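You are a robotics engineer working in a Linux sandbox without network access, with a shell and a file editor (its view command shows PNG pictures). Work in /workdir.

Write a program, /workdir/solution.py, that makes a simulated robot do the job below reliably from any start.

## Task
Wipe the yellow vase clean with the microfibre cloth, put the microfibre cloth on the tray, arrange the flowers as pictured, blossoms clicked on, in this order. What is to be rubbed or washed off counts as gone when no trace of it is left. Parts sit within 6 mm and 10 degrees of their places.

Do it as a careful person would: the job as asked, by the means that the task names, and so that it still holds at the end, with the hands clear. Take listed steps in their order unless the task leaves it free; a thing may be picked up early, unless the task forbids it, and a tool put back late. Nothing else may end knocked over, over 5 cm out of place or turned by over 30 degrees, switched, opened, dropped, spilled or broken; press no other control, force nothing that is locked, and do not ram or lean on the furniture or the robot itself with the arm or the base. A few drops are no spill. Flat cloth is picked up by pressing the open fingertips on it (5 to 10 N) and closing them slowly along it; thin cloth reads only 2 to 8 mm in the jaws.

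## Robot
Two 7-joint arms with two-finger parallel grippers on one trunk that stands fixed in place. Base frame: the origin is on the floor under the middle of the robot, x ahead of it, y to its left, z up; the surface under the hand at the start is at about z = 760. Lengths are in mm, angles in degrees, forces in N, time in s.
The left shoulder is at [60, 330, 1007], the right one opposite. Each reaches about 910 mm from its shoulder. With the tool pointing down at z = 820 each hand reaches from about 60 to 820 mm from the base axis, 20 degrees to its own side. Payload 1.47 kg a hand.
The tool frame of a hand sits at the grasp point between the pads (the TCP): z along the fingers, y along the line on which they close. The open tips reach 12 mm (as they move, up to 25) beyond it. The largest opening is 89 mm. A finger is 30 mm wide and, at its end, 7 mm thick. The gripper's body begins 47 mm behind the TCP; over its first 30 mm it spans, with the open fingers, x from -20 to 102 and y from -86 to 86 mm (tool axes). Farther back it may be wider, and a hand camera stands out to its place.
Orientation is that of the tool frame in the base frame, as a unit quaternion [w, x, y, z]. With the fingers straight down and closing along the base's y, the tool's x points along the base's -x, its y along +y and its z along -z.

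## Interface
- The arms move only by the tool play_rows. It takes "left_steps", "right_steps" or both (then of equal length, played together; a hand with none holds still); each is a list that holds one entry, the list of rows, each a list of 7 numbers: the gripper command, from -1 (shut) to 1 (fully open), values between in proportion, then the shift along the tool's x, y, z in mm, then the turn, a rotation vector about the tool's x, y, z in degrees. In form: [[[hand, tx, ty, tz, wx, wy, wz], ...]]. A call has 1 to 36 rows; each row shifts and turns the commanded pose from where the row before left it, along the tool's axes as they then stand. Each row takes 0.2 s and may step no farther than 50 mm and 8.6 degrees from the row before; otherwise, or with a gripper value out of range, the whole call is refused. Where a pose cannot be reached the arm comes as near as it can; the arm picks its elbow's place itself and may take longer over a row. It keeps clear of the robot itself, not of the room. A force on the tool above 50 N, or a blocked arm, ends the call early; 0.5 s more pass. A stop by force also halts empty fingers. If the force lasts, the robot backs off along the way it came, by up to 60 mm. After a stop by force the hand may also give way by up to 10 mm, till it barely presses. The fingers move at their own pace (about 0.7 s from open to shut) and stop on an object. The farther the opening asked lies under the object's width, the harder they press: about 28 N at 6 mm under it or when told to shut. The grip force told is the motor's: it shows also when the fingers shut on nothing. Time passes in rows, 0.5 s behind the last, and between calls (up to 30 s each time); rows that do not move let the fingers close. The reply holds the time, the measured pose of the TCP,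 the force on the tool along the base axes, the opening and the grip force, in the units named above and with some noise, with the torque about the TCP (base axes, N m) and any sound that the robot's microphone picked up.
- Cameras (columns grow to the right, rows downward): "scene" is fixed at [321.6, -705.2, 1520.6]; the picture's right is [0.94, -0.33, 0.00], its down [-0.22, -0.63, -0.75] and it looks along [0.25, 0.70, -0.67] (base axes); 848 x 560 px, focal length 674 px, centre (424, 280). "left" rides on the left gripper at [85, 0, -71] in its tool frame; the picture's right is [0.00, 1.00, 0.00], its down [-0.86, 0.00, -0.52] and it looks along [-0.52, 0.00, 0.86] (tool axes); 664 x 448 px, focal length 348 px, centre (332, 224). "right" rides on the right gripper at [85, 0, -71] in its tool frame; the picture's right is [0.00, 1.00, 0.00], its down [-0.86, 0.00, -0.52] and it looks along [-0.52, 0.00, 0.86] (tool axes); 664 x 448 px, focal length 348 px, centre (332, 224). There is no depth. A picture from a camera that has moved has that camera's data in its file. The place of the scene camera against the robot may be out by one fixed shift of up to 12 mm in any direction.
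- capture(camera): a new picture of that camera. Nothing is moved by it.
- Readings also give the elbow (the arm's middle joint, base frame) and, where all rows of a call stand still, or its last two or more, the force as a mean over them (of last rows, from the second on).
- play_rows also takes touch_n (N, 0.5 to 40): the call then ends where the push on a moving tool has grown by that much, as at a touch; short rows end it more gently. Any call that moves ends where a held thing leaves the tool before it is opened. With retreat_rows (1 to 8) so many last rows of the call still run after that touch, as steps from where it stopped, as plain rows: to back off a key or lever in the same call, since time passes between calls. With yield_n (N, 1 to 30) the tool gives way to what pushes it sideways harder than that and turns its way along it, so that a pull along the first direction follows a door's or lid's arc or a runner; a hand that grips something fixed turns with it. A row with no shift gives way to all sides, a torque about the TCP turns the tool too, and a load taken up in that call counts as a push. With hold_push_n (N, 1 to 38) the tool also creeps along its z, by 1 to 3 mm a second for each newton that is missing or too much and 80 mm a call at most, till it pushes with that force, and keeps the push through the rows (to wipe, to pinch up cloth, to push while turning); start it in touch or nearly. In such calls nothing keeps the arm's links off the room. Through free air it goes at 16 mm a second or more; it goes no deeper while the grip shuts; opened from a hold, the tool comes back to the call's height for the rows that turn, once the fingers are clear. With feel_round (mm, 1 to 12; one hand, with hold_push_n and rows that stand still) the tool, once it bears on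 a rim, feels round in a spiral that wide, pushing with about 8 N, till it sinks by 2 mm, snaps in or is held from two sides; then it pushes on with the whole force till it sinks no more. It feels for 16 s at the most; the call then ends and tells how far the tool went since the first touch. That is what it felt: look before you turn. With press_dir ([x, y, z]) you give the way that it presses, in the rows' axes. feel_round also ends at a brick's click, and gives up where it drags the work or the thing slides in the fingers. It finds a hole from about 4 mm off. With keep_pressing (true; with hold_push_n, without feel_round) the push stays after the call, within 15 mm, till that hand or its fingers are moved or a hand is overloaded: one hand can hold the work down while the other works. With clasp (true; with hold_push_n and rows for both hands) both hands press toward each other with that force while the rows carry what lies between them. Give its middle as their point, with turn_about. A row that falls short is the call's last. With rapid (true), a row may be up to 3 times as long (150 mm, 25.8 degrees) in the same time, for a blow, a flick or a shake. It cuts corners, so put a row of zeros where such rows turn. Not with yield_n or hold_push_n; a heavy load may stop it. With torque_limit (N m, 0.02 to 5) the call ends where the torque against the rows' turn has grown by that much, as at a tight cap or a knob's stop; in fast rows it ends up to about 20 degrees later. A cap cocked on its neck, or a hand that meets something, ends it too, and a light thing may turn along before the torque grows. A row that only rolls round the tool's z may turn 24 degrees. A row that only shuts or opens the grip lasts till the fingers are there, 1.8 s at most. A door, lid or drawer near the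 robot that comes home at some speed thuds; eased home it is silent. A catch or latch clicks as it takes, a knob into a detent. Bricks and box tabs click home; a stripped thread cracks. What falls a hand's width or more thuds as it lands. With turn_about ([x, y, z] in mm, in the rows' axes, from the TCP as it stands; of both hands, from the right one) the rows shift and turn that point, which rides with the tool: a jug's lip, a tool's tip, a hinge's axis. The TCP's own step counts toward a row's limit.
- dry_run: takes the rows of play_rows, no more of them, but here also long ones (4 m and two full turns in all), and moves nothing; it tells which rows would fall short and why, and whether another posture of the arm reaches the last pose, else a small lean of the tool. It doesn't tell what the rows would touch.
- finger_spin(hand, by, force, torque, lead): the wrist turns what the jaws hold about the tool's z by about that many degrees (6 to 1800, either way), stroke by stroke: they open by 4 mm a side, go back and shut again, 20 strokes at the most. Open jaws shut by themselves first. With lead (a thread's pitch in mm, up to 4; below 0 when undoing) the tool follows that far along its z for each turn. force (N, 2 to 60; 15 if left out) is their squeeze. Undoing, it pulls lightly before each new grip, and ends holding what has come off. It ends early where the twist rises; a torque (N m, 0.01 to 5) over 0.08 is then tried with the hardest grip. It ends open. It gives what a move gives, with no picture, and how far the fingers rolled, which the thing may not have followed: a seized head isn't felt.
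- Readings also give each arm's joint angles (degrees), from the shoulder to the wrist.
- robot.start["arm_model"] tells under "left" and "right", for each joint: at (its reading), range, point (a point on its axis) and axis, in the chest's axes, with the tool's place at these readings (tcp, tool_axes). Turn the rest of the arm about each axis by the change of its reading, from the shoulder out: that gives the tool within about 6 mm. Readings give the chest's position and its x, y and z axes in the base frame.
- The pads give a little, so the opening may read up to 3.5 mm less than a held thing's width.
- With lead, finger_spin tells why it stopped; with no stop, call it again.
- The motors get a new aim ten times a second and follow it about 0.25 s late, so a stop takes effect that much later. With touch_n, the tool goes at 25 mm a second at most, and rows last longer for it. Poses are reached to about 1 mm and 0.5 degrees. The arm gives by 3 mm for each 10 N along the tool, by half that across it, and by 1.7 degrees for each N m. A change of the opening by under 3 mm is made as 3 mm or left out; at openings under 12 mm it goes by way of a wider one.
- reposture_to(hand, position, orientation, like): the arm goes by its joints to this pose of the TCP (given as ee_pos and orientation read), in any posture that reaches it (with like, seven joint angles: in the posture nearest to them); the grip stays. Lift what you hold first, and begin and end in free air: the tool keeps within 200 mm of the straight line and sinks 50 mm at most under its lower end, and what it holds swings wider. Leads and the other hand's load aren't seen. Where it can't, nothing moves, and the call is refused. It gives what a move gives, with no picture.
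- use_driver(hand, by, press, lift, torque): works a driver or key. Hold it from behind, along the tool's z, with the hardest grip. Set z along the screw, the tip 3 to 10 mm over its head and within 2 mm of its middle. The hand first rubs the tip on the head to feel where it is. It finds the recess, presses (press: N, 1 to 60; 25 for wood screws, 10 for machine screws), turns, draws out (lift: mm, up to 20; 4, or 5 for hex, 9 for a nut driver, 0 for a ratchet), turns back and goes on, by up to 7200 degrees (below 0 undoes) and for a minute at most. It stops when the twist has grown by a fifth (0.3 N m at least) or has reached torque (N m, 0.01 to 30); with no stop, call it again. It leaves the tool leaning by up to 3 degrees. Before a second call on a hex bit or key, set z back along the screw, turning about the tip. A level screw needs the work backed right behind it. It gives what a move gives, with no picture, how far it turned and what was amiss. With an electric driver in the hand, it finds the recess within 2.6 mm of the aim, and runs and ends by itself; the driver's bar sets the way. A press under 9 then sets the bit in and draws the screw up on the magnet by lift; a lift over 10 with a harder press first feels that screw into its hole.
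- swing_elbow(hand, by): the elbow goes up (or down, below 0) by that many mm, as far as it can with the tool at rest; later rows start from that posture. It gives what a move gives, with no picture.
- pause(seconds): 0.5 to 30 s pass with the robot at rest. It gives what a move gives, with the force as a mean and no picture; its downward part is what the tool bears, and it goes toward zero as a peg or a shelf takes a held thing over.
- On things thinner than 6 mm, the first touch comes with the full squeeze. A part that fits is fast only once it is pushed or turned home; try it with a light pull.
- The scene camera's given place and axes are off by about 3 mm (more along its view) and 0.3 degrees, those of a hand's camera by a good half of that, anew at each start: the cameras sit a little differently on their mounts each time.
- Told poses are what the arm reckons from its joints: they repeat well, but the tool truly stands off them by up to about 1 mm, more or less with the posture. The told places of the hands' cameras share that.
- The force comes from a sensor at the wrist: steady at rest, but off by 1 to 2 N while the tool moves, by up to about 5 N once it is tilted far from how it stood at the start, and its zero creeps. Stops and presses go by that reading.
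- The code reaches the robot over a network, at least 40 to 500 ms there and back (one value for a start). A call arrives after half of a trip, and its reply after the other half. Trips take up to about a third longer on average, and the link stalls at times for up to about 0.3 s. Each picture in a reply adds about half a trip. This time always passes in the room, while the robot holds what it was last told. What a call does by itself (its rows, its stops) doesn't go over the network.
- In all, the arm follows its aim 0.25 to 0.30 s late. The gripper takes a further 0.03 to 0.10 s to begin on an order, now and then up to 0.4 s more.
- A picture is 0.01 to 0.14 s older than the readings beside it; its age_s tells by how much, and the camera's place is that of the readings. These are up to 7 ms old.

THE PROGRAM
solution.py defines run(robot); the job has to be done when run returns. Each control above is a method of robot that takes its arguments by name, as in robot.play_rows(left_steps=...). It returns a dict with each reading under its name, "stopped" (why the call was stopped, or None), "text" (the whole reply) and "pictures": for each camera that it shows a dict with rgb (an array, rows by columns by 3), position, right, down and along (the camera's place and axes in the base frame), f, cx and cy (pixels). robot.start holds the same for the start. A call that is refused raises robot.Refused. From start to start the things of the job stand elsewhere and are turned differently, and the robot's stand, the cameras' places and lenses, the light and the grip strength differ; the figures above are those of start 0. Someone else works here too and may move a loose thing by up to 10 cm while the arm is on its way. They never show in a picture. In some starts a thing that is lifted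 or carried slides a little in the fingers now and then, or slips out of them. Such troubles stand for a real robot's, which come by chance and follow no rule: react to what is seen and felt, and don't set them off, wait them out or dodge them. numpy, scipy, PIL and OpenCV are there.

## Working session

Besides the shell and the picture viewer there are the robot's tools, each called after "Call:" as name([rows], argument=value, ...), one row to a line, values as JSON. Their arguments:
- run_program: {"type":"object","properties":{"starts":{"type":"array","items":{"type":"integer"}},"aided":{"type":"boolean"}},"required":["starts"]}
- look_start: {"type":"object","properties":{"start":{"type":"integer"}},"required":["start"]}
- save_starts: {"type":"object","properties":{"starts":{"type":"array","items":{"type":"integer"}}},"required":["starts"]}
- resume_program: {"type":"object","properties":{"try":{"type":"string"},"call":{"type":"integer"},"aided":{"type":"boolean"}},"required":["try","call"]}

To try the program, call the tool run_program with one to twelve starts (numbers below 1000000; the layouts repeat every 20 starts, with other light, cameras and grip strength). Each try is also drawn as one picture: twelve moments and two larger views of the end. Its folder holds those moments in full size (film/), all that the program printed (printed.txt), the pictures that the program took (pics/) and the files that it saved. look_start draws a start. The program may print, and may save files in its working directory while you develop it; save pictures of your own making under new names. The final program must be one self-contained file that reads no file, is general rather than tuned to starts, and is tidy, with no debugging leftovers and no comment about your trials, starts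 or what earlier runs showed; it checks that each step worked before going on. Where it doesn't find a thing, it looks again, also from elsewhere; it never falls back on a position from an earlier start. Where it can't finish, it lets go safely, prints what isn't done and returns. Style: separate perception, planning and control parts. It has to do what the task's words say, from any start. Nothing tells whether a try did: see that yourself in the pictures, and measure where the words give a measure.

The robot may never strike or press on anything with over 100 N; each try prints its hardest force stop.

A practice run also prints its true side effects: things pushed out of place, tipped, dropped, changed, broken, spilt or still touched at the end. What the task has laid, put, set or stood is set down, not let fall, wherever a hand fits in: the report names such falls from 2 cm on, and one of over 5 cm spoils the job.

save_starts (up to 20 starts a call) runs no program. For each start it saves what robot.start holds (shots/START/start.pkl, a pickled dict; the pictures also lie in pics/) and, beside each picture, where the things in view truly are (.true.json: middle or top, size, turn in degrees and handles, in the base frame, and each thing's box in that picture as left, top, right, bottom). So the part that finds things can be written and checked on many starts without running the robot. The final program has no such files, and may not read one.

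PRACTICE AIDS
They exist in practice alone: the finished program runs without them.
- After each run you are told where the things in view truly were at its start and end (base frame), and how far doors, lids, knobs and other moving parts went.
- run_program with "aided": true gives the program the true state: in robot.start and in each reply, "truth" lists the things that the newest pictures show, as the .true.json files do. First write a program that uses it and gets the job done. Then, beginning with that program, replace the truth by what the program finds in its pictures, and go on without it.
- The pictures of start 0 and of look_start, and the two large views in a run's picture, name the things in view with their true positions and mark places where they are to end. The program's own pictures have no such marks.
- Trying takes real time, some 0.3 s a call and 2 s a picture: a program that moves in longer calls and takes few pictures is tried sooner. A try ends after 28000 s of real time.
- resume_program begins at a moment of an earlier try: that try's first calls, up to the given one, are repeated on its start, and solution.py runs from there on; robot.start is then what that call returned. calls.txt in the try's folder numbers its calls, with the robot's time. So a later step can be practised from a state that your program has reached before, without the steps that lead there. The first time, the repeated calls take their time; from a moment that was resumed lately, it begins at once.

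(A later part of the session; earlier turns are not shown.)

```bash
cd /workdir; cat src/e_scene.py
```

```text
# =============================================================================
# Planning: the scene
# =============================================================================
def box(place, centre, half):
    return place @ pose(centre), np.array(half, float)


def ground_obstacles(ground):
    """The stand, the tray with the bottle, the leaflet and the unseen corner behind the tray."""
    rods = [(carry(ground.stand, top * (1, 1, 0)), carry(ground.stand, top - drop * Z), radius)
            for tops, drop, radius in ((STAND_SOCKETS, 7, 11.0), (STAND_PEGS, 2, 4.0)) for top in tops]
    foot = origin(ground.bottle)
    rods += [(foot + 30 * Z, foot + 120 * Z, BOTTLE_RADIUS + 4),
             (foot + 160 * Z, foot + (BOTTLE_HEIGHT - 40) * Z, 55.0)]
    length, width, _ = TRAY_SIZE / 2
    slope = LEAFLET_FACE[2] - LEAFLET_FACE[1]
    face = ground.leaflet @ frame(LEAFLET_FACE.mean(0), slope, X)
    boxes = [box(ground.stand, (0, 0, 0), STAND_SIZE * (0.5, 0.5, 1) + (2, 2, 0)),
             box(ground.tray, (0, 0, 0), (length, width, TRAY_SIZE[2])),
             box(ground.tray, (2 - length, 0, 0), (5, width + 2, TRAY_RIM)),
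             box(ground.tray, (0, width - 2, 0), (length, 5, TRAY_RIM)),
             box(ground.tray, (length + 200, 0, 0), (205, 700, 450)),
             box(ground.tray, (length, width + 210, 0), (length - 20, 200, 450)),
             box(face, (5, 0, 0), (12, LEAFLET_FACE[1, 1] + 6, norm(slope) / 2 + 4)),
             box(ground.leaflet, (68, 0, 0), (32, LEAFLET_FACE[1, 1] + 6, LEAFLET_FACE[2, 2] + 4))]
    return Obstacles(rods, boxes)


def vase_obstacles(vase):
    foot = origin(vase)
    rim = foot + ring(31, VASE_HEIGHTS[-1] - 6, 8)
    return Obstacles([(foot + 40 * Z, foot + 52 * Z, 53.0), (foot + 60 * Z, foot + 105 * Z, 38.0)]
                     + [(a, b, 7.0) for a, b in zip(rim, np.roll(rim, 1, 0))])


def part_obstacles(parts, shrink=0.0):
    return Obstacles([(a, b, radius - shrink) for part in parts for a, b, radius in part.rods()], floor=0.0)


UNSEEN_TABLE = Obstacles(boxes=[(pose((700, 0, TABLE_Z)), np.array([480.0, 900.0, 270.0]))])


@dataclass
class Scene:
    """Where things are, as far as is known."""
    ground: Ground
    vase: np.ndarray
    cloth: np.ndarray = None
    loose: list = field(default_factory=list)
    holder: np.ndarray = None                     # its pose, once it sits in the vase
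    sprigs: dict = field(default_factory=dict)    # tube -> pose in the holder's frame, turned as its blossom is
    blossoms: set = field(default_factory=set)    # the tubes whose sprigs bear one
    misses: list = field(default_factory=list)    # tool poses of grasps that failed

    def put_holder(self, place):
        """Note that the holder sits in the vase at that place."""
        self.holder = frame(origin(place), Z, axis_of(place, 0))
        self.vase = pose(origin(place) * (1, 1, 0) + TABLE_Z * Z)

    def sprig(self, tube):
        return Part("sprig", self.holder @ self.sprigs[tube])

    def blossom(self, tube):
        return Part(blossom_colour(tube), self.sprig(tube).place @ pose(BUD_TOP * Z))

    def flowers(self):
        return [self.sprig(tube) for tube in self.sprigs] + [self.blossom(tube) for tube in self.blossoms]

    def mounted(self):
        return [] if self.holder is None else [Part("holder", self.holder), *self.flowers()]

    def steps_left(self):
        """Kinds and tubes of the parts still to be mounted, in the leaflet's order; the far left first."""
        tubes = list(range(len(HOLDER_MOUTHS)))
        if self.holder is not None:
            tubes[1:] = sorted(tubes[1:], key=lambda tube: -axis_of(self.holder @ HOLDER_MOUTHS[tube]) @ (1, 2, 0))
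        return ([("holder", None)] * (self.holder is None)
                + [("sprig", tube) for tube in tubes if tube not in self.sprigs]
                + [(blossom_colour(tube), tube) for tube in tubes if tube not in self.blossoms])

    def seats(self, kind, tube):
        """The poses in which a part is mounted, one for each way that it may be turned."""
        if kind == "holder":
            return pose(origin(self.vase) + HOLDER_SEAT * Z) @ turn(Z, HOLDER_YAW + np.arange(4) * 90.0)
        rolls = turn(Z, np.arange(0, 360, 15))
        if kind == "sprig":
            return self.holder @ HOLDER_MOUTHS[tube] @ pose(-SPRIG_SINKS * Z) @ rolls
        return self.sprig(tube).place @ pose(BUD_TOP * Z) @ rolls

    def fixed(self):
        """All obstacles but the loose parts."""
        return ground_obstacles(self.ground) + vase_obstacles(self.vase) + part_obstacles(self.mounted())

    def obstacles(self):
        found = self.fixed() + part_obstacles(self.loose)
        if self.cloth is not None:
            found += Obstacles(boxes=[(pose(self.cloth), np.array([CLOTH_RADIUS, CLOTH_RADIUS, 1.8 * CLOTH_HEIGHT]))])
        return found

    def spots_for(self, kind, step, around=None, radius=150.0):
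        """Points on the surfaces where a loose part of that kind may be."""
        points = self.ground.open_spots(step, around, radius)
        return points if kind == "sprig" else points[self.fixed().distance(points + 14 * Z) > 1]

    def covers(self, kind):
        """Convex pieces over what might be mistaken for a loose part of that kind."""
        pieces = [carry(self.ground.leaflet, LEAFLET_FACE), *part_pieces(self.mounted())]
        pieces += [carry(self.vase, piece) for piece in VASE_LOOK.pieces]
        if self.cloth is not None and kind not in BLOSSOM_LOOKS:
            pieces.append(self.cloth + rod(1.5 * CLOTH_RADIUS, 5, CLOTH_HEIGHT))
        return pieces


def blossom_colour(tube):
    return "pink" if tube else "white"


# =============================================================================
# Planning: grasps
# =============================================================================
@dataclass(frozen=True)
class Grip:
    """A way to hold a thing."""
    name: str
    use: str         # what the hand can do with the thing then: "mount" it, "pass" it on or only "rest" it
    opening: float   # with which the fingers come and go
    widths: tuple    # between which the shut fingers read if they hold it
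    heights: tuple   # of the gripped spot on the thing's axis, the best first
    depths: tuple    # of the fingertips beyond that spot, the best first
    slack: tuple     # how far it may sit off in the fingers: across, between them, along its axis, and turns
    cost: float = 0.0

    def reach(self):
        return finger_reach(np.mean(self.widths))

    def holds(self, azimuths, leans):
        """Tool poses that come down on the thing's axis, leaning with the camera on the lower side."""
        tools = pose(self.heights[0] * Z) @ turn(Z, azimuths) @ turn(Y, leans) @ turn(X, 180)
        return backed(tools, self.reach() - self.depths[0] + np.abs(leans) / 12 * (self.name == "bud"))


BY_TUBE = Grip("tube", "mount", 36, (9, 17), (50,), (9,), (2.5, 1.5, 1.5, 1, 4, 5))
BY_PETALS = Grip("petals", "mount", 50, (22, 39), (PETAL_HEIGHT,), (11,), (2.5, 1.5, 1.0, 3, 5, 8))
BY_BUD = Grip("bud", "mount", 30, (7.5, 14), (107,), (5,), (1.8, 1, 1.2, 1.2, 5, 0))
BY_STEM = Grip("stem", "pass", 22, (2, 8), (26, 18, 33, 10), (8, 6, 4.5, 3, 1.5), (2.5, 1.5, 3, 1.5, 6, 0), 1.5)
BY_LEAVES = Grip("leaves", "pass", 52, (3, 42), (70,), (12, 9, 6), (4, 4, 4, 10, 10, 0), 3.5)
BY_HEAD = Grip("head", "rest", 20, (4, 14), (114, 118), (8, 6, 4), (3, 2, 3, 3, 10, 0), 6.0)
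BY_SIDES = Grip("sides", "rest", 50, (20, 39), (22, 16), (11, 8), (3, 3, 3, 8, 8, 10), 4.0)
BY_FOLD = Grip("fold", "rest", 60, (2.5, 35), (), (), ())
BLOSSOM_GRIPS = (BY_PETALS, BY_SIDES, replace(BY_SIDES, opening=43, cost=5.5))
# The grips for each kind of part: first the one from its top, then ever less handy ones from any side.
GRIPS = {"holder": (BY_TUBE,), "pink": BLOSSOM_GRIPS, "white": BLOSSOM_GRIPS,
         "sprig": (BY_BUD, BY_STEM, replace(BY_STEM, opening=14, cost=2.5), BY_LEAVES, BY_HEAD)}
LEAN_COSTS = {"tube": {-20: 0.6, -10: 0.2, 0: 0.0, 10: 0.15, 20: 0.5},
              "petals": {0: 0.1, 10: 0.0, 20: 0.2, 30: 0.7, 40: 1.5},
              "bud": {0: 0.0, 10: 0.3, 20: 0.9}}
HOVER = 60.0        # the hand waits so far behind a grasp
RISES = {"holder": 70.0, "sprig": 75.0, "pink": 32.0, "white": 32.0}  # a held part waits so far over its seat
DETOUR_COST = 4.5   # of setting a part down and taking it anew
PARKS = {"left": (170, 580, 1150), "right": (170, -580, 1150)}


@dataclass
class Held:
    """A thing in a hand, with its pose in the tool frame."""
    part: Part
    grip: Grip

    def hand(self):
        return np.vstack([hand_balls(np.mean(self.grip.widths)), self.part.balls()])

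    def hand_up(self):
        """The turn about the part's axis that brings the hand to the part's x side."""
        return turn(Z, -azimuth_of((0.3, 0, -1) @ self.part.place[:3, :3]))


@dataclass
class Plan:
    """A tool pose, the joint angles from which the hand comes to it, and what that costs."""
    side: str
    tool: np.ndarray
    joints: np.ndarray
    cost: float
    grip: Grip = None
    part: Part = None


def fingers_gap(obstacles, hand, tools):
    fingers = hand[:2 * FINGER_BALLS]
    return obstacles.clearance(carry(tools, fingers[:, :3]), fingers[:, 3])


def cheapest(plans):
    return min((plan for plan in plans if plan), key=lambda plan: plan.cost, default=None)


def axial_grasps(part, grip):
    """Tool poses that take the part from its top, with their leans and costs."""
    steps = {"tube": np.arange(45, 360, 90), "petals": np.arange(0, 360, 18), "bud": np.arange(0, 360, 20)}
    azimuths, leans = grid(steps[grip.name], list(LEAN_COSTS[grip.name]))
    costs = np.array([LEAN_COSTS[grip.name][lean] for lean in leans])
    if grip is BY_PETALS:  # three petals on the pads hold better than two
        costs += 0.8 * (azimuths % 36 == 0)
    return part.place @ grip.holds(azimuths, leans), leans, costs


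def side_grasps(part, grip, clear):
    """Tool poses that take the part from above as it lies, each as good as the test clear allows, and their costs."""
    axis, sprig = axis_of(part.place), part.kind == "sprig"
    azimuths, leans, spins = grid(np.arange(0, 360, 30), np.arange(0, 76, 15) if sprig else (0, 20, 40),
                                  np.arange(0, 360, 180 if sprig else 30))
    fingers = -heading(azimuths, 90 - leans)
    ways = frame(np.zeros(3), fingers, axis if sprig else heading(azimuth_of(axis))) @ turn(Z, spins)
    costs = leans / 90 + (np.abs(fingers @ axis) / 2 if sprig else 0.5 * np.sin(np.radians(spins)) ** 2)
    kept = ((leans > 0) | (azimuths == 0)) & ((np.abs(fingers @ axis) < 0.52) | (not sprig))
    shifts = [(0, 0)] + [(7, 0), (-7, 0), (0, 2), (0, -2)] * (not sprig)
    spot, depth, shift = np.array(grid(*(range(len(v)) for v in (grip.heights, grip.depths, shifts))), int)
    offsets = np.column_stack([np.array(shifts)[shift], np.array(grip.depths)[depth] - grip.reach()])
    tools = pose(carry(part.place, along(*grip.heights))[spot]) @ ways[kept, None] @ pose(offsets)
    extra = np.where(clear(tools), 0.06 * spot ** 2 + 0.08 * depth ** 2 + 0.4 * (shift > 0), np.inf)
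    if not sprig:  # a blossom can only be stood up if no part of the hand is then under its foot
        hand = hand_balls(grip.opening)
        extra += 3 * ((carry(inverse(part.place) @ tools, hand[:, :3])[..., 2] - hand[:, 3]).min(-1) < 2.5)
    best = (np.arange(len(tools)), extra.argmin(1))
    return tools[best], costs[kept] + extra[best]


def parked(kinematics, side):
    """Joint angles at which the arm is out of the way."""
    return kinematics.solve(frame(PARKS[side], -Z, np.subtract(PARKS[side], kinematics.points[0]))[None])[0][0]


def opposite(side):
    return SIDES[1 - SIDES.index(side)]


class Planner:
    """Chooses hands, grasps and postures in the scene; joints holds each arm's present angles."""

    def __init__(self, scene, kinematics, joints):
        self.scene, self.kinematics, self.joints = scene, kinematics, joints
        self.parks = {side: arm.obstacles(parked(arm, side), hand_balls(FULL_OPENING), 15)
                      for side, arm in kinematics.items()}

    def rate(self, side, hand, obstacles, stages, least_gap, costs):
        """Joint angles at the first stage and full costs of the candidates that pass through the stages."""
        joints, full = np.zeros((len(costs), 7)), np.full(len(costs), np.inf)
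        worth = np.flatnonzero(np.isfinite(costs))
        reach = Reach(self.kinematics[side], hand, obstacles)
        joints[worth], strain = reach.rate([stage[worth] for stage in stages], least_gap)
        worth, strain = worth[np.isfinite(strain)], strain[np.isfinite(strain)]
        if len(worth):
            room = replace(reach, obstacles=obstacles + self.parks[opposite(side)]).gap(joints[worth])
            full[worth] = (costs[worth] + strain + norm(joints[worth] - self.joints[side]) / 400
                           + np.where(room < least_gap, np.inf, np.clip(1 - room / 20, 0, 1) ** 2))
        return joints, full

    def choose(self, side, hand, obstacles, stages, least_gap, costs):
        """The plan for the cheapest candidate's last stage, or None."""
        joints, costs = self.rate(side, hand, obstacles, stages, least_gap, costs)
        if not np.isfinite(costs).any():
            return None
        best = costs.argmin()
        return Plan(side, stages[-1][best], joints[best], costs[best])

    @staticmethod
    def tightness(hand, obstacles, tools, wanted=10.0):
        """A cost for coming near the rods among the obstacles."""
        gaps = Obstacles(obstacles.rods, floor=0.0).clearance(carry(tools, hand[:, :3]), hand[:, 3])
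        return 1.5 * np.clip(1 - gaps / wanted, 0, None) ** 2

    def put(self, side, held, tube):
        """How the hand mounts what it holds."""
        kind, place = held.part.kind, held.part.place
        seats = self.scene.seats(kind, tube)
        tools, way = seats @ inverse(place), axis_of(seats[0]) * RISES[kind]
        hand, obstacles = hand_balls(held.grip.opening), self.scene.obstacles()
        joint = carry(seats[0], SPRIG_SINKS * Z * (kind == "sprig"))
        sight = np.linspace(joint, carry(shifted(tools, way / 2), origin(CAMERA_IN_TOOL)), 12)[2:]
        others = [part for part in self.scene.flowers() if norm(carry(part.place, BUD_TOP * Z) - joint) > 10]
        costs = np.clip(1 - part_obstacles(others).distance(sight).min(0) / 8, 0, 2) / 2
        costs += self.tightness(hand, part_obstacles(self.scene.flowers()), tools)
        stages = [shifted(tools, way), backed(tools, 40), shifted(tools, way / 2), tools]
        return self.choose(side, hand, obstacles, stages, 2.0, costs)

    def lean_costs(self, side, kind, tube):
        """For each lean of a grasp from the top, what it costs to mount the part with that hand."""
        grip, costs = GRIPS[kind][0], {}
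        for lean in LEAN_COSTS[grip.name]:
            plan = self.put(side, Held(Part(kind, inverse(grip.holds(45.0, lean))), grip), tube)
            costs[lean] = plan.cost if plan else np.inf
        return costs

    def pick(self, parts, tube):
        """Which of the parts to take for the tube, with which hand and how."""
        kind, best = parts[0].kind, None
        sequels = {side: self.lean_costs(side, kind, tube) for side in SIDES}
        for grip in GRIPS[kind]:
            if best is None or best.cost > grip.cost + 1:
                best = cheapest([best, *(plan for part in parts for plan in self._picks(part, grip, sequels))])
        return best

    def _picks(self, part, grip, sequels):
        others, fixed = [other for other in self.scene.loose if other is not part], self.scene.fixed()
        obstacles = fixed + part_obstacles([part]) + part_obstacles(others, shrink=3.0)
        hand, shut = hand_balls(grip.opening), hand_balls(np.mean(grip.widths))

        def clear(tools):
            return ((fingers_gap(obstacles.near(part.middle(), 160), hand, tools) > 1.2)
                    & (fingers_gap(fixed.near(part.middle(), 160), shut, tools) > 0.2))

        if grip.use == "mount":
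            tools, leans, costs = axial_grasps(part, grip)
            costs = np.where(clear(tools), costs, np.inf)
            onward = {side: np.array([sequels[side][lean] for lean in leans]) for side in SIDES}
        else:
            tools, costs = side_grasps(part, grip, clear)
            onward = {side: min(sequels[opposite(side)].values()) if grip.use == "pass" else 1.0 for side in SIDES}
        balls = part.balls()
        buried = part_obstacles(others).clearance(balls[:, :3] + along(12, 24)[:, None], balls[:, 3]).min() < -4
        costs = (costs + grip.cost + 1.5 * buried + 4 * max(SURE - part.score, 0)
                 + self.tightness(hand, fixed + part_obstacles(others), tools))
        for miss in self.scene.misses:
            costs += 2.5 * ((norm(origin(tools) - origin(miss)) < 15) & (axis_of(tools) @ axis_of(miss) > 0.94)
                            & (np.abs(axis_of(tools, 1) @ axis_of(miss, 1)) > 0.9))
        stages = [backed(tools, HOVER), shifted(tools, lift_of(part)), backed(tools, 20), tools]
        for side in SIDES:
            extra = np.minimum(onward[side], np.inf if grip is BY_BUD else DETOUR_COST)
            plan = self.choose(side, hand, obstacles, stages, 1.2, costs + extra)
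            yield plan and replace(plan, grip=grip, part=part)

    def rest(self, side, held):
        """Where to set down what the hand holds, so that either hand can take it from there."""
        obstacles, ground, kind = self.scene.obstacles(), self.scene.ground, held.part.kind
        points = ground.open_spots(40, margin=65.0)
        points = points[(points[:, 2] == TABLE_Z) & (ground.height(points, 40) == TABLE_Z)]
        room = Obstacles(obstacles.rods, obstacles.boxes, 0.0).distance(points + 15 * Z)
        costs = np.clip(1 - room / 75, 0, None) * 4 + np.where(room < 28, np.inf, 0)
        for kinematics in self.kinematics.values():
            tools = frame(points + 40 * Z, -Z, points - kinematics.points[0])
            joints, reached = kinematics.solve(tools)
            costs += np.where(reached, kinematics.strain(joints), 3)
        best = np.argsort(costs)[:16]
        azimuths, elevations = grid(np.arange(0, 360, 30), (10, 22, 36))
        ways, extra = turn(Z, np.arange(0, 360, 20)), np.zeros(18)
        if kind == "sprig":
            ways = frame(3 * Z - 55 * heading(azimuths), heading(azimuths, elevations), Z) @ held.hand_up()
            extra = elevations / 12
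        elif held.grip.use == "rest":  # a blossom that cannot be stood up is laid where there is more room
            azimuths, rolls = grid(np.arange(120, 241, 30), np.arange(-40, 41, 10))
            ways = np.vstack([ways, pose(3 * Z) @ tipped(azimuths) @ turn(Z, rolls) @ held.hand_up()])
            extra = np.append(extra, 5 + np.abs(rolls) / 40)
        places = turned(points[best], ways)
        tools, balls = places @ inverse(held.part.place), Part(kind, pose()).balls()
        centres = carry(places, balls[:, :3])
        room = np.minimum(Obstacles(obstacles.rods, obstacles.boxes, 0.0).clearance(centres, balls[:, 3]),
                          ground.inside(centres).min(1) - 35)
        costs = np.add.outer(costs[best], extra).ravel() + np.where(room < 8, np.inf, 0)
        stages = [shifted(tools, HOVER * Z), backed(tools, 40), tools]
        return self.choose(side, hand_balls(held.grip.opening), obstacles, stages, 1.0, costs)

    def show(self, side, held, tube):
        """How the hand shows the sprig to the other one, which is to take its bud and plant it; or None."""
        other, obstacles = opposite(side), self.scene.obstacles()
        lean_costs = self.lean_costs(other, "sprig", tube)
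        if np.isinf(min(lean_costs.values())):
            return None
        toward = np.sign(self.kinematics[other].points[0, 1])
        x, y, z, azimuths, elevations = grid(np.arange(280, 600, 70), np.arange(-280, 281, 80), (860, 930, 1010),
                                             toward * np.array([60, 90, 120]), (30, 55))
        places = (frame(np.stack([x, y, z], 1), heading(azimuths, elevations), Z)
                  @ held.hand_up() @ pose(-PART_MIDDLES["sprig"] * Z))
        over_table = self.scene.ground.inside(carry(places, along(0, SPRIG_LENGTH))).min(1) > 60
        tools = places @ inverse(held.part.place)
        joints, costs = self.rate(side, held.hand(), obstacles, [tools, backed(tools, HOVER)], 25,
                                  np.where(over_table, (z - 860) / 200, np.inf))
        found = []
        for i in np.argsort(costs)[:min(40, np.isfinite(costs).sum())]:
            giver = self.kinematics[side].obstacles(joints[i], hand_balls(held.grip.opening))
            taking = self.take(other, places[i], giver, lean_costs)
            if taking:
                found.append(Plan(side, tools[i], joints[i], costs[i] + taking.cost))
            if len(found) == 8:
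                break
        return cheapest(found)

    def take(self, side, sprig, giver, lean_costs):
        """How the hand takes the bud of a sprig that is shown to it, beside the giver's arm."""
        azimuths, leans = grid(np.arange(0, 360, 30), list(lean_costs))
        hand, tools, obstacles = hand_balls(BY_BUD.opening), sprig @ BY_BUD.holds(azimuths, leans), self.scene.obstacles()
        stages = [backed(tools, HOVER), backed(tools, 30), tools]
        room = Reach(self.kinematics[side], hand, obstacles).hand_gap(stages[0])
        costs = (np.array([lean_costs[lean] + LEAN_COSTS["bud"][lean] for lean in leans])
                 + np.clip(3 - room / 15, 0, 3) + self.tightness(hand, obstacles, tools, 50))
        return self.choose(side, hand, obstacles + giver, stages, 12, costs)

    def nudge(self, side, tube):
        """How the shut fingertips press on a mounted blossom."""
        top, hand = self.scene.blossom(tube).place @ pose(PETAL[:, 2].max() * Z), hand_balls(0)
        tools = backed(top @ turn(Z, np.arange(0, 360, 15)) @ turn(X, 180), finger_reach(0))
        return self.choose(side, hand, self.scene.obstacles(), [backed(tools, 40), backed(tools, 6)], 2.0,
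                           np.zeros(len(tools)))

    def view(self, side, hand, target, azimuth, elevation, distance):
        """How the hand's camera gets to see the target from about that direction and distance."""
        turns, tilts, steps, rolls = grid((0, -15, 15, -35, 35), (0, 15), (0, 60), np.arange(0, 360, 30))
        out = heading(azimuth + turns, np.minimum(elevation + tilts, 90))
        cameras = frame(target + (distance + steps)[:, None] * out, -out, heading(azimuth + 90)) @ turn(Z, rolls)
        tools = cameras @ inverse(CAMERA_IN_TOOL)
        costs = (np.abs(turns) + tilts) / 30 + steps / 100 + angle_between(axis_of(tools), -Z) / 60
        return self.choose(side, hand, self.scene.obstacles(), [tools], 25, costs)

    def flank(self, side, hand, sprig, others=Obstacles()):
        """How the hand's camera gets to see the top of a sprig from its side, past the fingers."""
        azimuths, elevations, distances, rolls = grid(np.arange(0, 360, 30), (5, 25), (185, 235), np.arange(0, 360, 30))
        target, out = carry(sprig, BUD_TOP * Z), heading(azimuths, elevations) @ sprig[:3, :3].T
        tools = frame(target + distances[:, None] * out, -out) @ turn(Z, rolls) @ turn(X, -10) @ inverse(CAMERA_IN_TOOL)
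        obstacles = self.scene.obstacles() + others
        before = obstacles.distance(target + np.multiply.outer(np.arange(35, 180, 12), out)).min(0)
        greens = part_obstacles(self.scene.loose + self.scene.mounted())
        behind = greens.distance(target - np.multiply.outer(np.arange(35, 330, 12), out)).min(0)
        costs = (4 * np.clip(1 - before / 20, 0, 2) + np.clip(1 - behind / 20, 0, 1) + elevations / 60
                 + distances / 150 + angle_between(axis_of(tools), -Z) / 90)
        return self.choose(side, hand, obstacles, [tools], 30, costs)

    def cloth(self, side, points):
        """How to pinch the cloth at, or lay it on, the first of the points that is in reach."""
        azimuths, leans, order = grid(np.arange(0, 360, 15), (0, -8, 8, -16, 16), range(len(points)))
        tips = points[order.astype(int)] + 14 * Z
        tools = backed(pose(tips) @ turn(Z, azimuths) @ turn(Y, leans) @ turn(X, 180), finger_reach(BY_FOLD.opening))
        hand, obstacles = hand_balls(BY_FOLD.opening), self.scene.fixed() + part_obstacles(self.scene.loose)
        costs = np.abs(leans) / 10 + order / 2 + self.tightness(hand, obstacles, tools, 35)
        return self.choose(side, hand, obstacles, [shifted(tools, height * Z) for height in (130, 60, 0)], 4, costs)

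    def rim(self, side, turning=0.0, others=Obstacles()):
        """How the hand takes the vase by its rim, to hold it or to turn it by so much."""
        azimuths, leans = grid(np.arange(0, 360, 15), (0, -12, 12, -24, 24))
        top, hand = pose(origin(self.scene.vase) + (VASE_HEIGHTS[-1] - 1) * Z), hand_balls(FULL_OPENING)
        tools = [top @ turn(Z, azimuths + swing) @ turn(Y, leans) @ turn(X, 180)
                 for swing in np.linspace(0, turning, int(abs(turning) / 20) + 2)]
        obstacles = ground_obstacles(self.scene.ground) + part_obstacles(self.scene.loose) + others
        costs = np.abs(leans) / 20 + 2 * self.tightness(hand, others, tools[0], 50)
        return self.choose(side, hand, obstacles, [backed(tools[0], HOVER), *tools, *tools[-2::-1]], 15, costs)

    def wipe(self, mark):
        """The plan for the hand that holds the vase, that for the one that wipes, and its strokes."""
        foot, found, hand = origin(self.scene.vase), [], hand_balls(12)
        clear = ground_obstacles(self.scene.ground) + part_obstacles(self.scene.loose)
        for side in SIDES:
            if not self.cloth(side, self.scene.cloth[None]):
                continue
            toward = np.sign(self.kinematics[side].points[0, 1])
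            facings, tilts, ways = grid([mark.azimuth, *toward * np.arange(60, 151, 10)], (26, 38), (1, -1))
            wipe = Wipe(foot, mark, facings, tilts, ways)
            stages = [wipe.ready(), *(wipe.tool(turn, height, 15) for turn, height in wipe.corners())]
            pad = carry(wipe.tool(0, mark.height, 20), finger_reach(12) * Z) * (1, 1, 0) + (TABLE_Z + 30) * Z
            costs = (np.abs(wrap(facings - 100 * toward)) / 50 + (facings != mark.azimuth) + (tilts - 26) / 30
                     + np.clip(1 - part_obstacles(self.scene.loose).distance(pad) / 70, 0, 1)
                     + self.tightness(hand, clear, stages[1], 25))
            joints, costs = self.rate(side, hand, clear, stages, 5, costs)
            for i in np.argsort(costs)[:min(6, np.isfinite(costs).sum())]:
                postures = self.kinematics[side].follow(np.tile(joints[i], (3, 1)), np.array(stages)[(0, 4, 5), i], 10)
                hold = self.rim(opposite(side), 0.0, self.kinematics[side].obstacles(postures[0], hand))
                if hold:
                    found.append((costs[i] + hold.cost / 2, hold, Plan(side, stages[0][i], joints[i], costs[i]),
                                  Wipe(foot, mark, facings[i], tilts[i], ways[i])))
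        if not found:
            raise Trouble("the mark cannot be reached")
        return min(found, key=lambda entry: entry[0])[1:]


@dataclass
class Wipe:
    """Tool poses for wiping a mark on a vase that is turned so that the mark faces a given way."""
    foot: np.ndarray
    mark: Mark
    facing: float
    tilt: float  # of the fingers below the level
    way: float   # 1 or -1: the side on which the camera rides

    def tool(self, turn, height, offset):
        """The pose with the fingertips so far off the wall, at a height and so far round from the mark."""
        around, fingers = self.facing + turn, -heading(self.facing + 0.7 * turn, self.tilt)
        tips = self.foot + height * Z + vase_radius(height) * heading(around) + offset * heading(around, 15)
        return backed(frame(tips, fingers, np.cross(Z, fingers) * np.expand_dims(self.way, -1)), finger_reach(12))

    def ready(self):
        return shifted(self.tool(0, self.mark.height, 80), 30 * Z)

    def corners(self):
        low, high = self.heights()[[0, -1]]
        return [(-self.sweep(), low), (0, low), (self.sweep(), low), (self.sweep(), high), (-self.sweep(), high)]

    def sweep(self):
        return np.clip(self.mark.sweep, 12, 24)

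    def heights(self):
        rise = max(self.mark.rise + 3, 18)
        return np.linspace(max(self.mark.height - rise, 45), min(self.mark.height + rise, 104), 4)

    def strokes(self, shares, offset):
        """Up and down strokes at these shares of the mark's half width."""
        heights = [*self.heights(), *self.heights()[-2::-1]]
        return [self.tool(share * self.sweep(), height, offset) for share in shares for height in heights]


def lift_of(part):
    """The way along which a part comes free: a standing sprig is drawn out along its stem."""
    standing = part.kind == "sprig" and axis_of(part.place)[2] > 0.8
    return HOVER * (axis_of(part.place) if standing else Z)
```

```bash
cd /workdir; cat src/f_arm.py; cat dev/mock.py; cat dev/t1.py; cat dev/cfg.py; cat dev/build.sh dev/mocks.sh
```

```text
# =============================================================================
# Control: one arm
# =============================================================================
class Arm:
    """Moves one arm and keeps its readings."""

    def __init__(self, robot, side):
        self.robot, self.side = robot, side
        self.kinematics = Kinematics(robot.start, side)
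        self.partner, self.held, self.parked = None, None, False
        self.command, self.heard = 1.0, ""
        self._read(robot.start)
        self.aim = self.refuge = self.tool  # the commanded pose, and the last one in free air

    def _read(self, reply):
        w, x, y, z = reply[f"{self.side}_orientation"]
        self.tool = pose(reply[f"{self.side}_ee_pos"], Rotation.from_quat([x, y, z, w]).as_matrix())
        self.joints = np.array(reply[f"{self.side}_joint angles"], float)
        self.opening = float(reply[f"{self.side}_grip_width"])
        self.heard += str(reply.get("heard") or "")
        self.stopped = reply.get("stopped")
        if self.stopped:  # after a stop, the rows of both hands go on from where they stand
            self.aim, self.partner.aim = self.tool, self.partner.tool
        if self.held and self.opening < EMPTY:
            kind, self.held = self.held.part.kind, None
            raise Lost(f"the {NAMES[kind]} has slipped out of the {self.side} hand")

    def hand(self):
        return self.held.hand() if self.held else hand_balls(self.opening)

    def obstacles(self):
        return self.kinematics.obstacles(self.joints, self.hand())

    def load(self):
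        """The held part where it is now."""
        return Part(self.held.part.kind, self.tool @ self.held.part.place)

    def play(self, rows, **options):
        """Play the rows; tells whether they ran to their end."""
        for i in range(0, len(rows), 36):
            steps = [[float(value) for value in row] for row in rows[i:i + 36]]
            try:
                self._read(self.robot.play_rows(**{f"{self.side}_steps": [steps]}, **options))
            except self.robot.Refused as refusal:
                self.aim = self.tool
                raise Trouble(f"a move of the {self.side} hand was refused: {refusal}") from refusal
            if self.stopped:
                return False
        return True

    def move(self, *goals, step=45.0, opening=None, **options):
        """Go through the tool poses in straight lines; tells whether nothing stopped the hand."""
        if opening is not None:
            self.command = min(1.0, 2 * opening / FULL_OPENING - 1)
        rows = []
        for goal in goals:
            count = max(norm(origin(goal) - origin(self.aim)) / step, norm(turn_between(self.aim, goal)) / 8.4)
            way = blend(self.aim, goal, max(1, math.ceil(count)))
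            rows += [[self.command, *origin(inverse(a) @ b), *turn_between(a, b)] for a, b in zip(way, way[1:])]
            self.aim = goal
        return self.play(rows, **options)

    def error(self, goal):
        return norm(origin(goal) - origin(self.tool)) + 2 * norm(turn_between(self.tool, goal))

    def head_for(self, *goals, **options):
        """Move through free air, as near to the last goal as the arm gets."""
        if not self.move(*goals, **options):
            raise Trouble(f"the {self.side} hand was stopped: {self.stopped}")
        if self.error(goals[-1]) > 3.5:
            self.aim = self.tool

    def go(self, *goals, **options):
        """Move through free air and make sure of arriving."""
        self.head_for(*goals, **options)
        if self.error(goals[-1]) > 3.5:
            self.head_for(goals[-1], step=15)
        if self.error(goals[-1]) > 6:
            raise Trouble(f"the {self.side} hand does not arrive")

    def touch(self, goal, force, step=4.0):
        """Creep toward the goal; tells whether the hand met something on the way."""
        start = self.aim
        if self.move(goal, step=step, touch_n=force):
            return False
        way = unit(origin(goal) - origin(start))
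        self.aim = pose(origin(start) + way * dot(way, origin(self.tool) - origin(start)), goal[:3, :3])
        return True

    def grip(self, opening):
        """Set the opening; 0 shuts the fingers with full force."""
        self.move(self.aim, opening=opening)
        return self.opening

    def seize(self, part, grip):
        """Shut the fingers on the part and make sure that they hold something of its width."""
        if not grip.widths[0] <= self.grip(0) <= grip.widths[1]:
            width = self.opening
            self.grip(grip.opening)
            raise Trouble(f"the {self.side} hand shut to {width:.1f} mm on the {NAMES[part.kind]}'s {grip.name}")
        self.held = Held(Part(part.kind, inverse(self.tool) @ part.place), grip)

    def release(self):
        """Open the fingers; gives the part where it was let go."""
        part, opening, self.held = self.load(), self.held.grip.opening, None
        self.grip(opening)
        return part

    def press(self, force, direction, rows=3):
        """Push with that force in a direction of the base frame."""
        self.play([[self.command, 0, 0, 0, 0, 0, 0]] * rows, hold_push_n=force,
                  press_dir=(unit(direction) @ self.tool[:3, :3]).tolist())
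        self.aim = self.tool

    def swing(self, goal, splits=3):
        """Go to the joint angles along the straight line in joint space."""
        way = origin(self.kinematics.forward(np.linspace(self.joints, goal, 9))[0])
        bulge = norm(way - np.linspace(way[0], way[-1], 9)).max()
        sag = min(way[0, 2], way[-1, 2]) - way[:, 2].min()
        tool = self.kinematics.forward(goal)[0][0]
        if splits == 0 or (bulge < 120 and sag < 25):
            x, y, z, w = Rotation.from_matrix(tool[:3, :3]).as_quat().tolist()
            try:
                reply = self.robot.reposture_to(hand=self.side, position=origin(tool).tolist(),
                                                orientation=[w, x, y, z], like=goal.tolist())
            except self.robot.Refused:
                if splits == 0:
                    return self.go(tool)
            else:
                self.aim = self.refuge = tool
                self._read(reply)
                if self.stopped or self.error(tool) > 15:
                    self.aim = self.refuge = self.tool
                    raise Trouble(f"the {self.side} arm was stopped: {self.stopped}")
                return None
        self.swing((self.joints + goal) / 2, splits - 1)
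        return self.swing(goal, splits - 1)


"""kinematic mock: python mock.py LAYOUT [v]"""
import sys,os,pickle,glob,time,traceback
import numpy as np
N=int(sys.argv[1]); VERB=len(sys.argv)>2
G={}
exec(compile(''.join(open(f).read() for f in sorted(glob.glob('/workdir/src/[a-h]_*.py'))),'/tmp/all_src.py','exec'),G); globals().update({k:v for k,v in G.items() if not k.startswith('__')})
open('/tmp/all_src.py','w').write(''.join(open(f).read() for f in sorted(glob.glob('/workdir/src/[a-h]_*.py'))))
np.set_printoptions(suppress=True,precision=1)
D=pickle.load(open(f'/workdir/v/scene{N}.pkl','rb'))
class W: pass
W.ground=Ground(**D['ground']); W.vase=D['vase'].copy(); W.cloth=D['cloth'].copy(); W.mark=D['mark']%360; W.dirty=True
W.parts=[Part(k,p.copy()) for k,p in D['parts']]; W.mounted=[]; [W.ground.settle(p) for p in W.parts]; W.pics=0; W.calls=0
for k,n in (('sprig',5),('pink',4),('white',1)):
    while sum(p.kind==k for p in W.parts)>n: W.parts.remove([p for p in W.parts if p.kind==k][-1])
    if sum(p.kind==k for p in W.parts)<n:
        print('adding',k)
        W.parts.append(Part(k,frame((360,-267,770.5),heading(14,21),Z)@pose(-14*Z)) if k=='white' else Part(k,frame((330,-120,762.5),heading(-20,9))))
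def say(*a): print('%6.1f'%R.t,*[np.round(x,1) if isinstance(x,(np.ndarray,float)) else x for x in a],flush=True)
class Mock:
    class Refused(Exception): pass
    def __init__(s,n):
        s.start=pickle.load(open(f'/workdir/shots/{n%20}/start.pkl','rb')); s.t=0
        s.K={a:Kinematics(s.start,a) for a in SIDES}; s.q={a:np.array(s.start[a+'_joint angles']) for a in s.K}; s.w={a:88.8 for a in s.K}
        s.aim={a:s.tool(a) for a in s.K}; s.held={a:None for a in s.K}; s.heard=''; s.worst={}
    def tool(s,a): return s.K[a].forward(s.q[a])[0][0]
    def rep(s,stopped=None):
        o={'time_s':s.t,'stopped':stopped,'text':'','heard':s.heard}; s.heard=''; W.calls+=1
        for a in s.K:
            T=s.tool(a); x,y,z,w=Rotation.from_matrix(T[:3,:3]).as_quat()
            o.update({a+'_ee_pos':origin(T).round(1).tolist(),a+'_orientation':[w,x,y,z],a+'_joint angles':s.q[a].tolist(),a+'_wrist_force':[0,0,0],a+'_grip_width':s.w[a]})
        if stopped: s.aim={a:s.tool(a) for a in s.K}
        return o
    def follow(s,a):
        h=s.held[a]; T=s.tool(a)
        if h and h[0]=='vase':
            W.mark=h[2]+wrap(azimuth_of(axis_of(T,1))-h[1])
        elif h and h[0]!='cloth': h[0].place=T@h[1]
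    def monitor(s,a,what):
        b=SIDES[1-SIDES.index(a)]; c,r=s.K[a].balls(s.q[a],hand_balls(s.w[a])); c2,r2=s.K[b].balls(s.q[b],hand_balls(s.w[b]))
        hs=[h[0] for h in s.held.values() if h]
        o=ball_obstacles(c2[0],r2); o.floor=0
        obs={'arm':(o,8),'ground':(ground_obstacles(W.ground),0),'parts':(part_obstacles([p for p in W.parts+W.mounted if p not in hs]),-3.2)}
        if not(s.held[a] and s.held[a][0]=='vase'): obs['vase']=(vase_obstacles(W.vase),0)
        for k,(o,lim) in obs.items():
            g=o.clearance(c,r)[0]
            if g<lim and g<s.worst.get((k,int(s.t/10)),99)-2: s.worst[(k,int(s.t/10))]=g; say('   GAP',what,a,k,float(g),origin(s.tool(a)),'ball',int((o.distance(c)-r).argmin()))
        if s.held[a] and isinstance(s.held[a][0],Part) and what=='swing':
            bl=s.held[a][0].balls(); g=(obs['ground'][0]+obs['parts'][0]+vase_obstacles(W.vase)).clearance(bl[:,:3],bl[:,3])
            if g<0: say('   LOADGAP',a,float(g))
    def contact(s,a):
        h=s.held[a]; T=s.tool(a); tip=carry(T,finger_reach(s.w[a])*Z)
        if h is None: return W.cloth is not None and norm((tip-W.cloth)[:2])<50 and tip[2]<780
        if h[0]=='cloth': return tip[2]<783 or (norm((tip-origin(W.vase))[:2])<vase_radius(tip[2]-760)+20 and tip[2]<900)
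        if h[0]=='vase': return False
        p=h[0]; bl=p.balls()
        if p.kind=='holder' and norm((origin(p.place)-origin(W.vase))[:2])<6: return origin(p.place)[2]<882
        for m in W.mounted:
            if p.kind=='sprig' and m.kind=='holder':
                for mo in m.place@HOLDER_MOUTHS:
                    l=carry(inverse(mo),origin(p.place))
                    if norm(l[:2])<3 and l[2]<-29.5: return True
            if p.kind in('pink','white') and m.kind=='sprig':
                l=carry(inverse(m.place),origin(p.place))
                if norm(l[:2])<2 and l[2]<BUD_TOP+0.5: return True
        return (bl[:,2]-bl[:,3]).min()<760.0
    def fingers(s,a,want):
        T=s.tool(a); h=s.held[a]
        if h:
            if want>s.w[a]+3:
                s.held[a]=None; s.w[a]=want
                if h[0]=='cloth': W.cloth=carry(T,24*Z)*(1,1,0)+760*Z; say('cloth laid',carry(inverse(W.ground.tray),W.cloth))
                elif h[0]=='vase': say('vase let go, mark',W.mark)
                elif any(g and g[0] is h[0] for g in s.held.values()): say('handed over',origin(T))
                elif origin(h[0].place)[2]>860: W.parts.remove(h[0]); W.mounted.append(h[0]); say('MOUNTED',h[0].kind,a,origin(h[0].place)-origin(W.vase),'lean',float(angle_between(axis_of(T),-axis_of(h[0].place))),'q',s.q[a].round())
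                else:
                    p=h[0]; say('set down',p.kind,origin(p.place),'tilt',float(angle_between(axis_of(p.place),Z)))
                    if p.kind=='sprig': p.place=frame(origin(p.place)*(1,1,0)+762.3*Z,heading(azimuth_of(axis_of(p.place)),9.5))
            return
        if want<s.w[a]:
            if want<20 and norm(origin(T)-origin(W.vase)-143*Z)<8: s.held[a]=('vase',azimuth_of(axis_of(T,1)),W.mark); s.w[a]=71.2; say('vase held',a,'lean',float(angle_between(axis_of(T),-Z)),'q',s.q[a].round()); return
            tip=carry(T,24*Z)
            if want<5 and W.cloth is not None and norm((tip-W.cloth)[:2])<50 and tip[2]<790: s.held[a]=('cloth',); W.cloth=None; s.w[a]=12; say('cloth held',a,'lean',float(angle_between(axis_of(T),-Z))); return
            if want<5:
                best=min(((norm(carry(p.place,hh*Z)-carry(T,17*Z)),i,w,n) for i,p in enumerate(W.parts) for hh,w,n in {'holder':[(50,13.2,'tube')],'sprig':[(107,11.2,'bud'),(26,4.5,'stem'),(18,4.5,'stem'),(10,4.5,'stem'),(33,4.5,'stem'),(116,11.2,'head'),(70,20,'leaves')]}.get(p.kind,[(22,32,'petals'),(17,32,'petals')])),default=(99,))
                if best[0]<12:
                    p=W.parts[best[1]]; s.held[a]=(p,inverse(T)@p.place); s.w[a]=best[2]
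                    say('took',p.kind,best[3],a,origin(T),'tool tilt',float(angle_between(axis_of(T),-Z)),'to axis',float(angle_between(axis_of(T),-axis_of(p.place))),'q',s.q[a].round()); return
        s.w[a]=want
    def play_rows(s,left_steps=None,right_steps=None,touch_n=None,hold_push_n=None,**k):
        a='left' if left_steps else 'right'; rows=(left_steps or right_steps)[0]; s.t+=0.8; assert len(rows)<=36
        for i,r in enumerate(rows):
            assert -1<=r[0]<=1 and np.linalg.norm(r[1:4])<=50 and np.linalg.norm(r[4:])<=8.6,r
            new=s.aim[a]@pose(r[1:4],Rotation.from_rotvec(r[4:],degrees=True).as_matrix()); s.t+=0.2
            for T in blend(s.aim[a],new,int(norm(r[1:4])*2)+1 if touch_n else 2)[1:]:
                q,ok=s.K[a].follow(s.q[a],T[None],8); s.q[a]=q[0]; s.follow(a)
                if not ok[0]: say('   SHORT',a,origin(T),s.q[a].round())
                if touch_n and s.contact(a): return s.rep('touch')
            s.aim[a]=new; s.fingers(a,(r[0]+1)*44.4); s.monitor(a,'rows')
            if s.held[a] and s.held[a][0]=='cloth' and s.contact(a) and origin(new)[2]>820 and abs(wrap(azimuth_of(origin(new)-origin(W.vase))-W.mark))<10: W.dirty=False
        if hold_push_n and hold_push_n>10: s.heard='snap'
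        if VERB: say('     rows',a,len(rows),origin(s.aim[a]))
        return s.rep()
    def reposture_to(s,hand,position,orientation,like):
        s.t+=1+abs(s.q[hand]-like).max()/45
        for q in np.linspace(s.q[hand],like,int(abs(s.q[hand]-like).max()/4)+2): s.q[hand]=q; s.follow(hand); s.monitor(hand,'swing')
        s.aim[hand]=s.tool(hand)
        if VERB: say('     swing',hand,origin(s.aim[hand]))
        return s.rep()
    def pause(s,seconds): s.t+=seconds; return s.rep()
    def capture(s,camera):
        W.pics+=1; s.t+=0.5; C=s.tool(camera)@CAMERA_IN_TOOL
        return {'pictures':{camera:dict(position=origin(C),right=axis_of(C,0),down=axis_of(C,1),along=axis_of(C,2),f=348,cx=332,cy=224,rgb=np.zeros((448,664,3),np.uint8),snap=[(p,p.place.copy()) for p in W.parts+W.mounted])}}
R=Mock(N)
_init,_within=View.__init__,View.within
def init(s,p,pieces): _init(s,p,pieces); s.base=pose(); s.snap=p['snap']
def within(s,place): v=_within(s,place); v.base=place; return v
View.__init__,View.within=init,within
def kind_of(look):
    if look is BUD_LOOK or look is STEM_LOOK: return 'sprig'
    for d in (PART_LOOKS,HELD_LOOKS):
        for k,v in d.items():
            if v is look: return k
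def fit_(views,look,place,spread,pivot=0.0,*a,**k):
    views=[v for v in views if v.frames(carry(place,pivot*Z),look.reach)]
    if look is STAND_LOOK: return place,0.0
    if not views: say('   no view of',kind_of(look)); return place,0.0
    if look is VASE_LOOK: return W.vase,0.5
    v=views[-1]; c=[inverse(v.base)@T for p,T in v.snap if p.kind==kind_of(look)]
    T=min(c,key=lambda T:norm(carry(T,60*Z*(kind_of(look)=='sprig'))-carry(place,60*Z*(kind_of(look)=='sprig'))))
    pt=carry(T,(111 if look is BUD_LOOK else PART_MIDDLES[kind_of(look)])*Z)
    if not any(v.frames(pt,0) for v in views): say('   out of view',kind_of(look)); return place,0.0
    return (T,0.65) if norm(origin(T)-origin(place))<15 else (place,0.05)
def find_parts_(views,kind,points,count):
    c=[Part(kind,p.place.copy(),0.55) for p in (W.parts if points[:,2].min()<800 else W.mounted) if p.kind==kind and norm((points-p.middle())[:,:2]).min()<10 and not any(h and h[0] is p for h in R.held.values())]
    c.sort(key=lambda p:norm((points.mean(0)-p.middle())[:2])); return c[:count]
def find_mark_(views,vase,least,within=None):
    seen=np.array([a for a in np.arange(0,360,1.5) if any(dot(unit(v.position-origin(vase)-80*Z-45*heading(a)),heading(a,20))>0.35 and v.frames(origin(vase)+80*Z+45*heading(a),0) for v in views)])
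    vis=len(seen) and np.abs(wrap(seen-W.mark)).min()<3
    return (Mark(W.mark,80,14,15) if W.dirty and vis else None),seen
G.update(fit=fit_,match=lambda *a:0.5,find_parts=find_parts_,find_vase=lambda v,a=None:(W.vase,0.5),find_cloth=lambda v:(W.cloth,1.0),find_mark=find_mark_)
Ground.find=classmethod(lambda c,v,k=None:W.ground); G["track"]=fit_
TIMES={}
for cls,names in ((Planner,'pick put rest handover view cloth wipe rim'),(Reach,'path')):
    for n in names.split():
        def mk(f,n):
            def g(*a,**k):
                t=time.process_time()
                try: return f(*a,**k)
                finally: e=TIMES.setdefault(n,[0,0,0]); d=time.process_time()-t; e[0]+=1; e[1]+=d; e[2]=max(e[2],d)
            return g
        setattr(cls,n,mk(getattr(cls,n),n))
_path=Reach.path
def path_(s,a,b,m,sh=None):
    r=_path(s,a,b,m,sh)
    if r is not None: return r
    if m>10: say('   TIGHT PATH'); return None
    else:
        T=s.kinematics.forward(np.array([a,b]))[0]; c,r=s.kinematics.balls(np.array([a,b]),s.hand)
        say('NOPATH',a.round(),b.round(),origin(T).round().tolist(),axis_of(T).round(2).tolist(),s.gap(np.array([a,b])),(s.obstacles.distance(c)-r).argmin(1)); pickle.dump((vars(s.kinematics),s.hand,vars(s.obstacles),a,b),open(f'/tmp/nopath{N}.pkl','wb')); sys.exit()
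Reach.path=path_
class Halt(BaseException): pass
for n in('rest','handover'):
    def mk(f,n):
        def g(s,*a):
            r=f(s,*a)
            if r is None:
                say('   NONE',n,a[0],a[1].grip.name)
                if os.environ.get('X'): W.last=(s,a); raise Halt
            return r
        return g
    setattr(Planner,n,mk(getattr(Planner,n),n))
t0=time.time()
try: G['run'](R)
except Halt: pass
except Exception: traceback.print_exc()
say('END layout',N,'mounted',len(W.mounted),'dirty',W.dirty,'calls',W.calls,'pics',W.pics,'cpu',time.time()-t0,{k:(v[0],round(v[1],1),round(v[2],1)) for k,v in TIMES.items()})
if os.environ.get('X'): exec(open(os.environ['X']).read())
import os,sys,traceback
START=int(os.getcwd().split('start')[-1]); FITS=[]; SPY=[None]; NTROUBLE=[0]
np.set_printoptions(suppress=True,precision=1)
_vi,_vw=View.__init__,View.within
def _init(s,p,pieces): _vi(s,p,pieces); s.shot=NSHOT[0]-1; s.base=pose()
def _within(s,place): v=_vw(s,place); v.base=place; return v
_vs=View.shared_with
def _shared(s,views): v=_vs(s,views); v.extra=[w.shot for w in views]; return v
View.__init__,View.within,View.shared_with=_init,_within,_shared
def lookname(look):
    if look is STEM_LOOK: return 'STEM_LOOK'
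    for n,d in (('P',PART_LOOKS),('H',HELD_LOOKS)):
        for k,v in d.items():
            if v is look: return n+k
    return next((k for k,v in globals().items() if v is look and k.endswith('_LOOK')),'?')
def vs_truth(kind,place):
    n={'white':'white b','vase':'yellow'}.get(kind,kind); T=things(SPY[0],n)
    c=carry(place,PART_MIDDLES.get(kind,72)*Z)
    if not T: return 'no truth'
    t=min(T,key=lambda t:norm(c-t['centre'])); return 'err %s tilt %.0f/%s'%(c-t['centre'],angle_between(axis_of(place),Z),t.get('tilt'))
def record(who,views,look,place,out,a,k):
    n=lookname(look); kind={'BUD_LOOK':'sprig','STEM_LOOK':'sprig','VASE_LOOK':'vase'}.get(n,n[1:])
    FITS.append(dict(who=who,look=n,shots=[(v.shot,v.base) for v in views],extra=getattr(views[0],'extra',[]),before=place,after=out[0],score=out[1],args=a,kw=k)); pickle.dump(FITS,open('fits.pkl','wb'))
    top={'sprig':111,'holder':50}.get(kind,22)
    log('  fit%d'%(len(FITS)-1),who,n,'%d@%d'%(len(views)+len(FITS[-1]['extra']),views[-1].shot),'%.2f'%out[1],'d',origin(out[0])-origin(place),carry(out[0],top*Z)-carry(place,top*Z),vs_truth(kind,views[-1].base@out[0]))
_fit,_track=fit,track
def fit(views,look,place,*a,**k):
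    out=_fit(views,look,place,*a,**k); who=sys._getframe(1).f_code.co_name
    if who=='refit_part': who=sys._getframe(2).f_code.co_name
    if who in('near','seat','hold_vase','follow') and views: record(who,views,look,place,out,a,k)
    return out
def track(views,look,place,*a,**k):
    out=_track(views,look,place,*a,**k); record(sys._getframe(1).f_code.co_name,views,look,place,out,a,k); return out
def spy_on(cls,name,before=None,after=None):
    f=cls.__dict__[name]; static=isinstance(f,staticmethod); f=f.__func__ if static else f
    def g(*a,**k):
        if before: log(name.upper(),*before(*a,**k))
        r=f(*a,**k)
        if after: log(' ',name,'->',*after(r,*a,**k))
        return r
    setattr(cls,name,staticmethod(g) if static else g)
def show(p): return '%s %.2f %s %s'%(p.kind,p.score,p.middle().round(),vs_truth(p.kind,p.place))
def show_plan(p): return (p.side[0],p.grip.name+str(p.grip.opening) if p.grip else '','c%.1f'%p.cost,origin(p.tool).round().astype(int).tolist(),'t%.0f'%angle_between(axis_of(p.tool),-Z),'a%.0f'%angle_between(axis_of(p.tool),-axis_of(p.part.place)) if p.part else '') if p else ('none',)
spy_on(Cell,'survey',lambda s:(),lambda r,s:['%s %.2f'%(p.kind[:2],p.score) for p in s.scene.loose])
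def _rel(r,s,views,part):
    FITS.append(dict(who='relocate',look='P'+part.kind,shots=[(v.shot,v.base) for v in views],before=part.place,after=part.place,score=part.score)); pickle.dump(FITS,open('fits.pkl','wb'))
    return 'fit%d'%(len(FITS)-1),show(part)
spy_on(Cell,'relocate',None,_rel)
spy_on(Planner,'pick',None,lambda r,*a:show_plan(r))
spy_on(Florist,'pick',lambda s,*a:a); spy_on(Florist,'hand_over',lambda s,g,a,b:show_plan(a)+show_plan(b)); spy_on(Florist,'set_down',lambda s,a:(a.side,))
for n in('seat','plant','click'): spy_on(Florist,n,lambda s,arm,plan,tube:(tube,)+show_plan(plan))
spy_on(Arm,'seize',None,lambda r,s,p,g:(s.side,g.name,s.opening))
spy_on(Arm,'touch',None,lambda r,s,goal,force,**k:(r,norm(origin(goal)-origin(s.tool)),s.heard))
spy_on(Arm,'press',None,lambda r,s,force,*a,**k:(force,origin(s.tool),s.heard))
spy_on(Florist,'nudge',lambda s,t:(t,)); spy_on(Job,'check',lambda s:())
for n in('inspect','find_trace'): spy_on(Wiper,n,lambda s:(),lambda r,s:(r,))
spy_on(Wiper,'turn_vase',lambda s,t:(t,),lambda r,s,t:(s.turned,))
for n in('rub','pinch_cloth','lay_cloth','check_cloth'): spy_on(Wiper,n,lambda s,*a:())
class Enough(BaseException): pass
def print(*a):
    log('PRINT',*a)
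    if str(a[0]).startswith('Trouble'):
        NTROUBLE[0]+=1
        if NTROUBLE[0]>=MAX_TROUBLE: raise Enough
_run=run
def run(robot):
    SPY[0]=robot=Spy(robot)
    try:
        if NO_WIPE(START):
            def skip(s): s.cloth_away=s.clean=True
            Wiper.advance=Wiper.check_cloth=skip
        if NO_FLOWERS(START): Scene.steps_left_=Scene.steps_left; Florist.advance=lambda *a:(_ for _ in ()).throw(Enough())
        _run(robot)
    except Enough: log('ENOUGH')
    except Exception: log(traceback.format_exc())
    log('END')
MAX_TROUBLE=6
NO_WIPE=lambda s:100<=s<1000
NO_FLOWERS=lambda s:s<100
#!/bin/bash
# build.sh [dev files...]
cd /workdir/src; out=${OUT:-/workdir/solution.py}
cat [a-h]_*.py > $out
for f in "$@"; do echo >> $out; cat /workdir/dev/$f >> $out; done
python -m py_compile $out && wc -l $out
#!/bin/bash
cd /workdir/dev; L=${@:-0 1 2 3 4 5 6 7 17 9 10 11 12 13 14 15 19}
echo $L | tr ' ' '\n' | OMP_NUM_THREADS=1 xargs -P 2 -I{} sh -c 'python mock.py {} > /tmp/mock{}.txt 2>&1'
for i in $L; do echo == $i; grep -v -E "took|MOUNTED|handed|held|laid|let go" /tmp/mock$i.txt | uniq -c | cut -c1-125 | head -12; done
```

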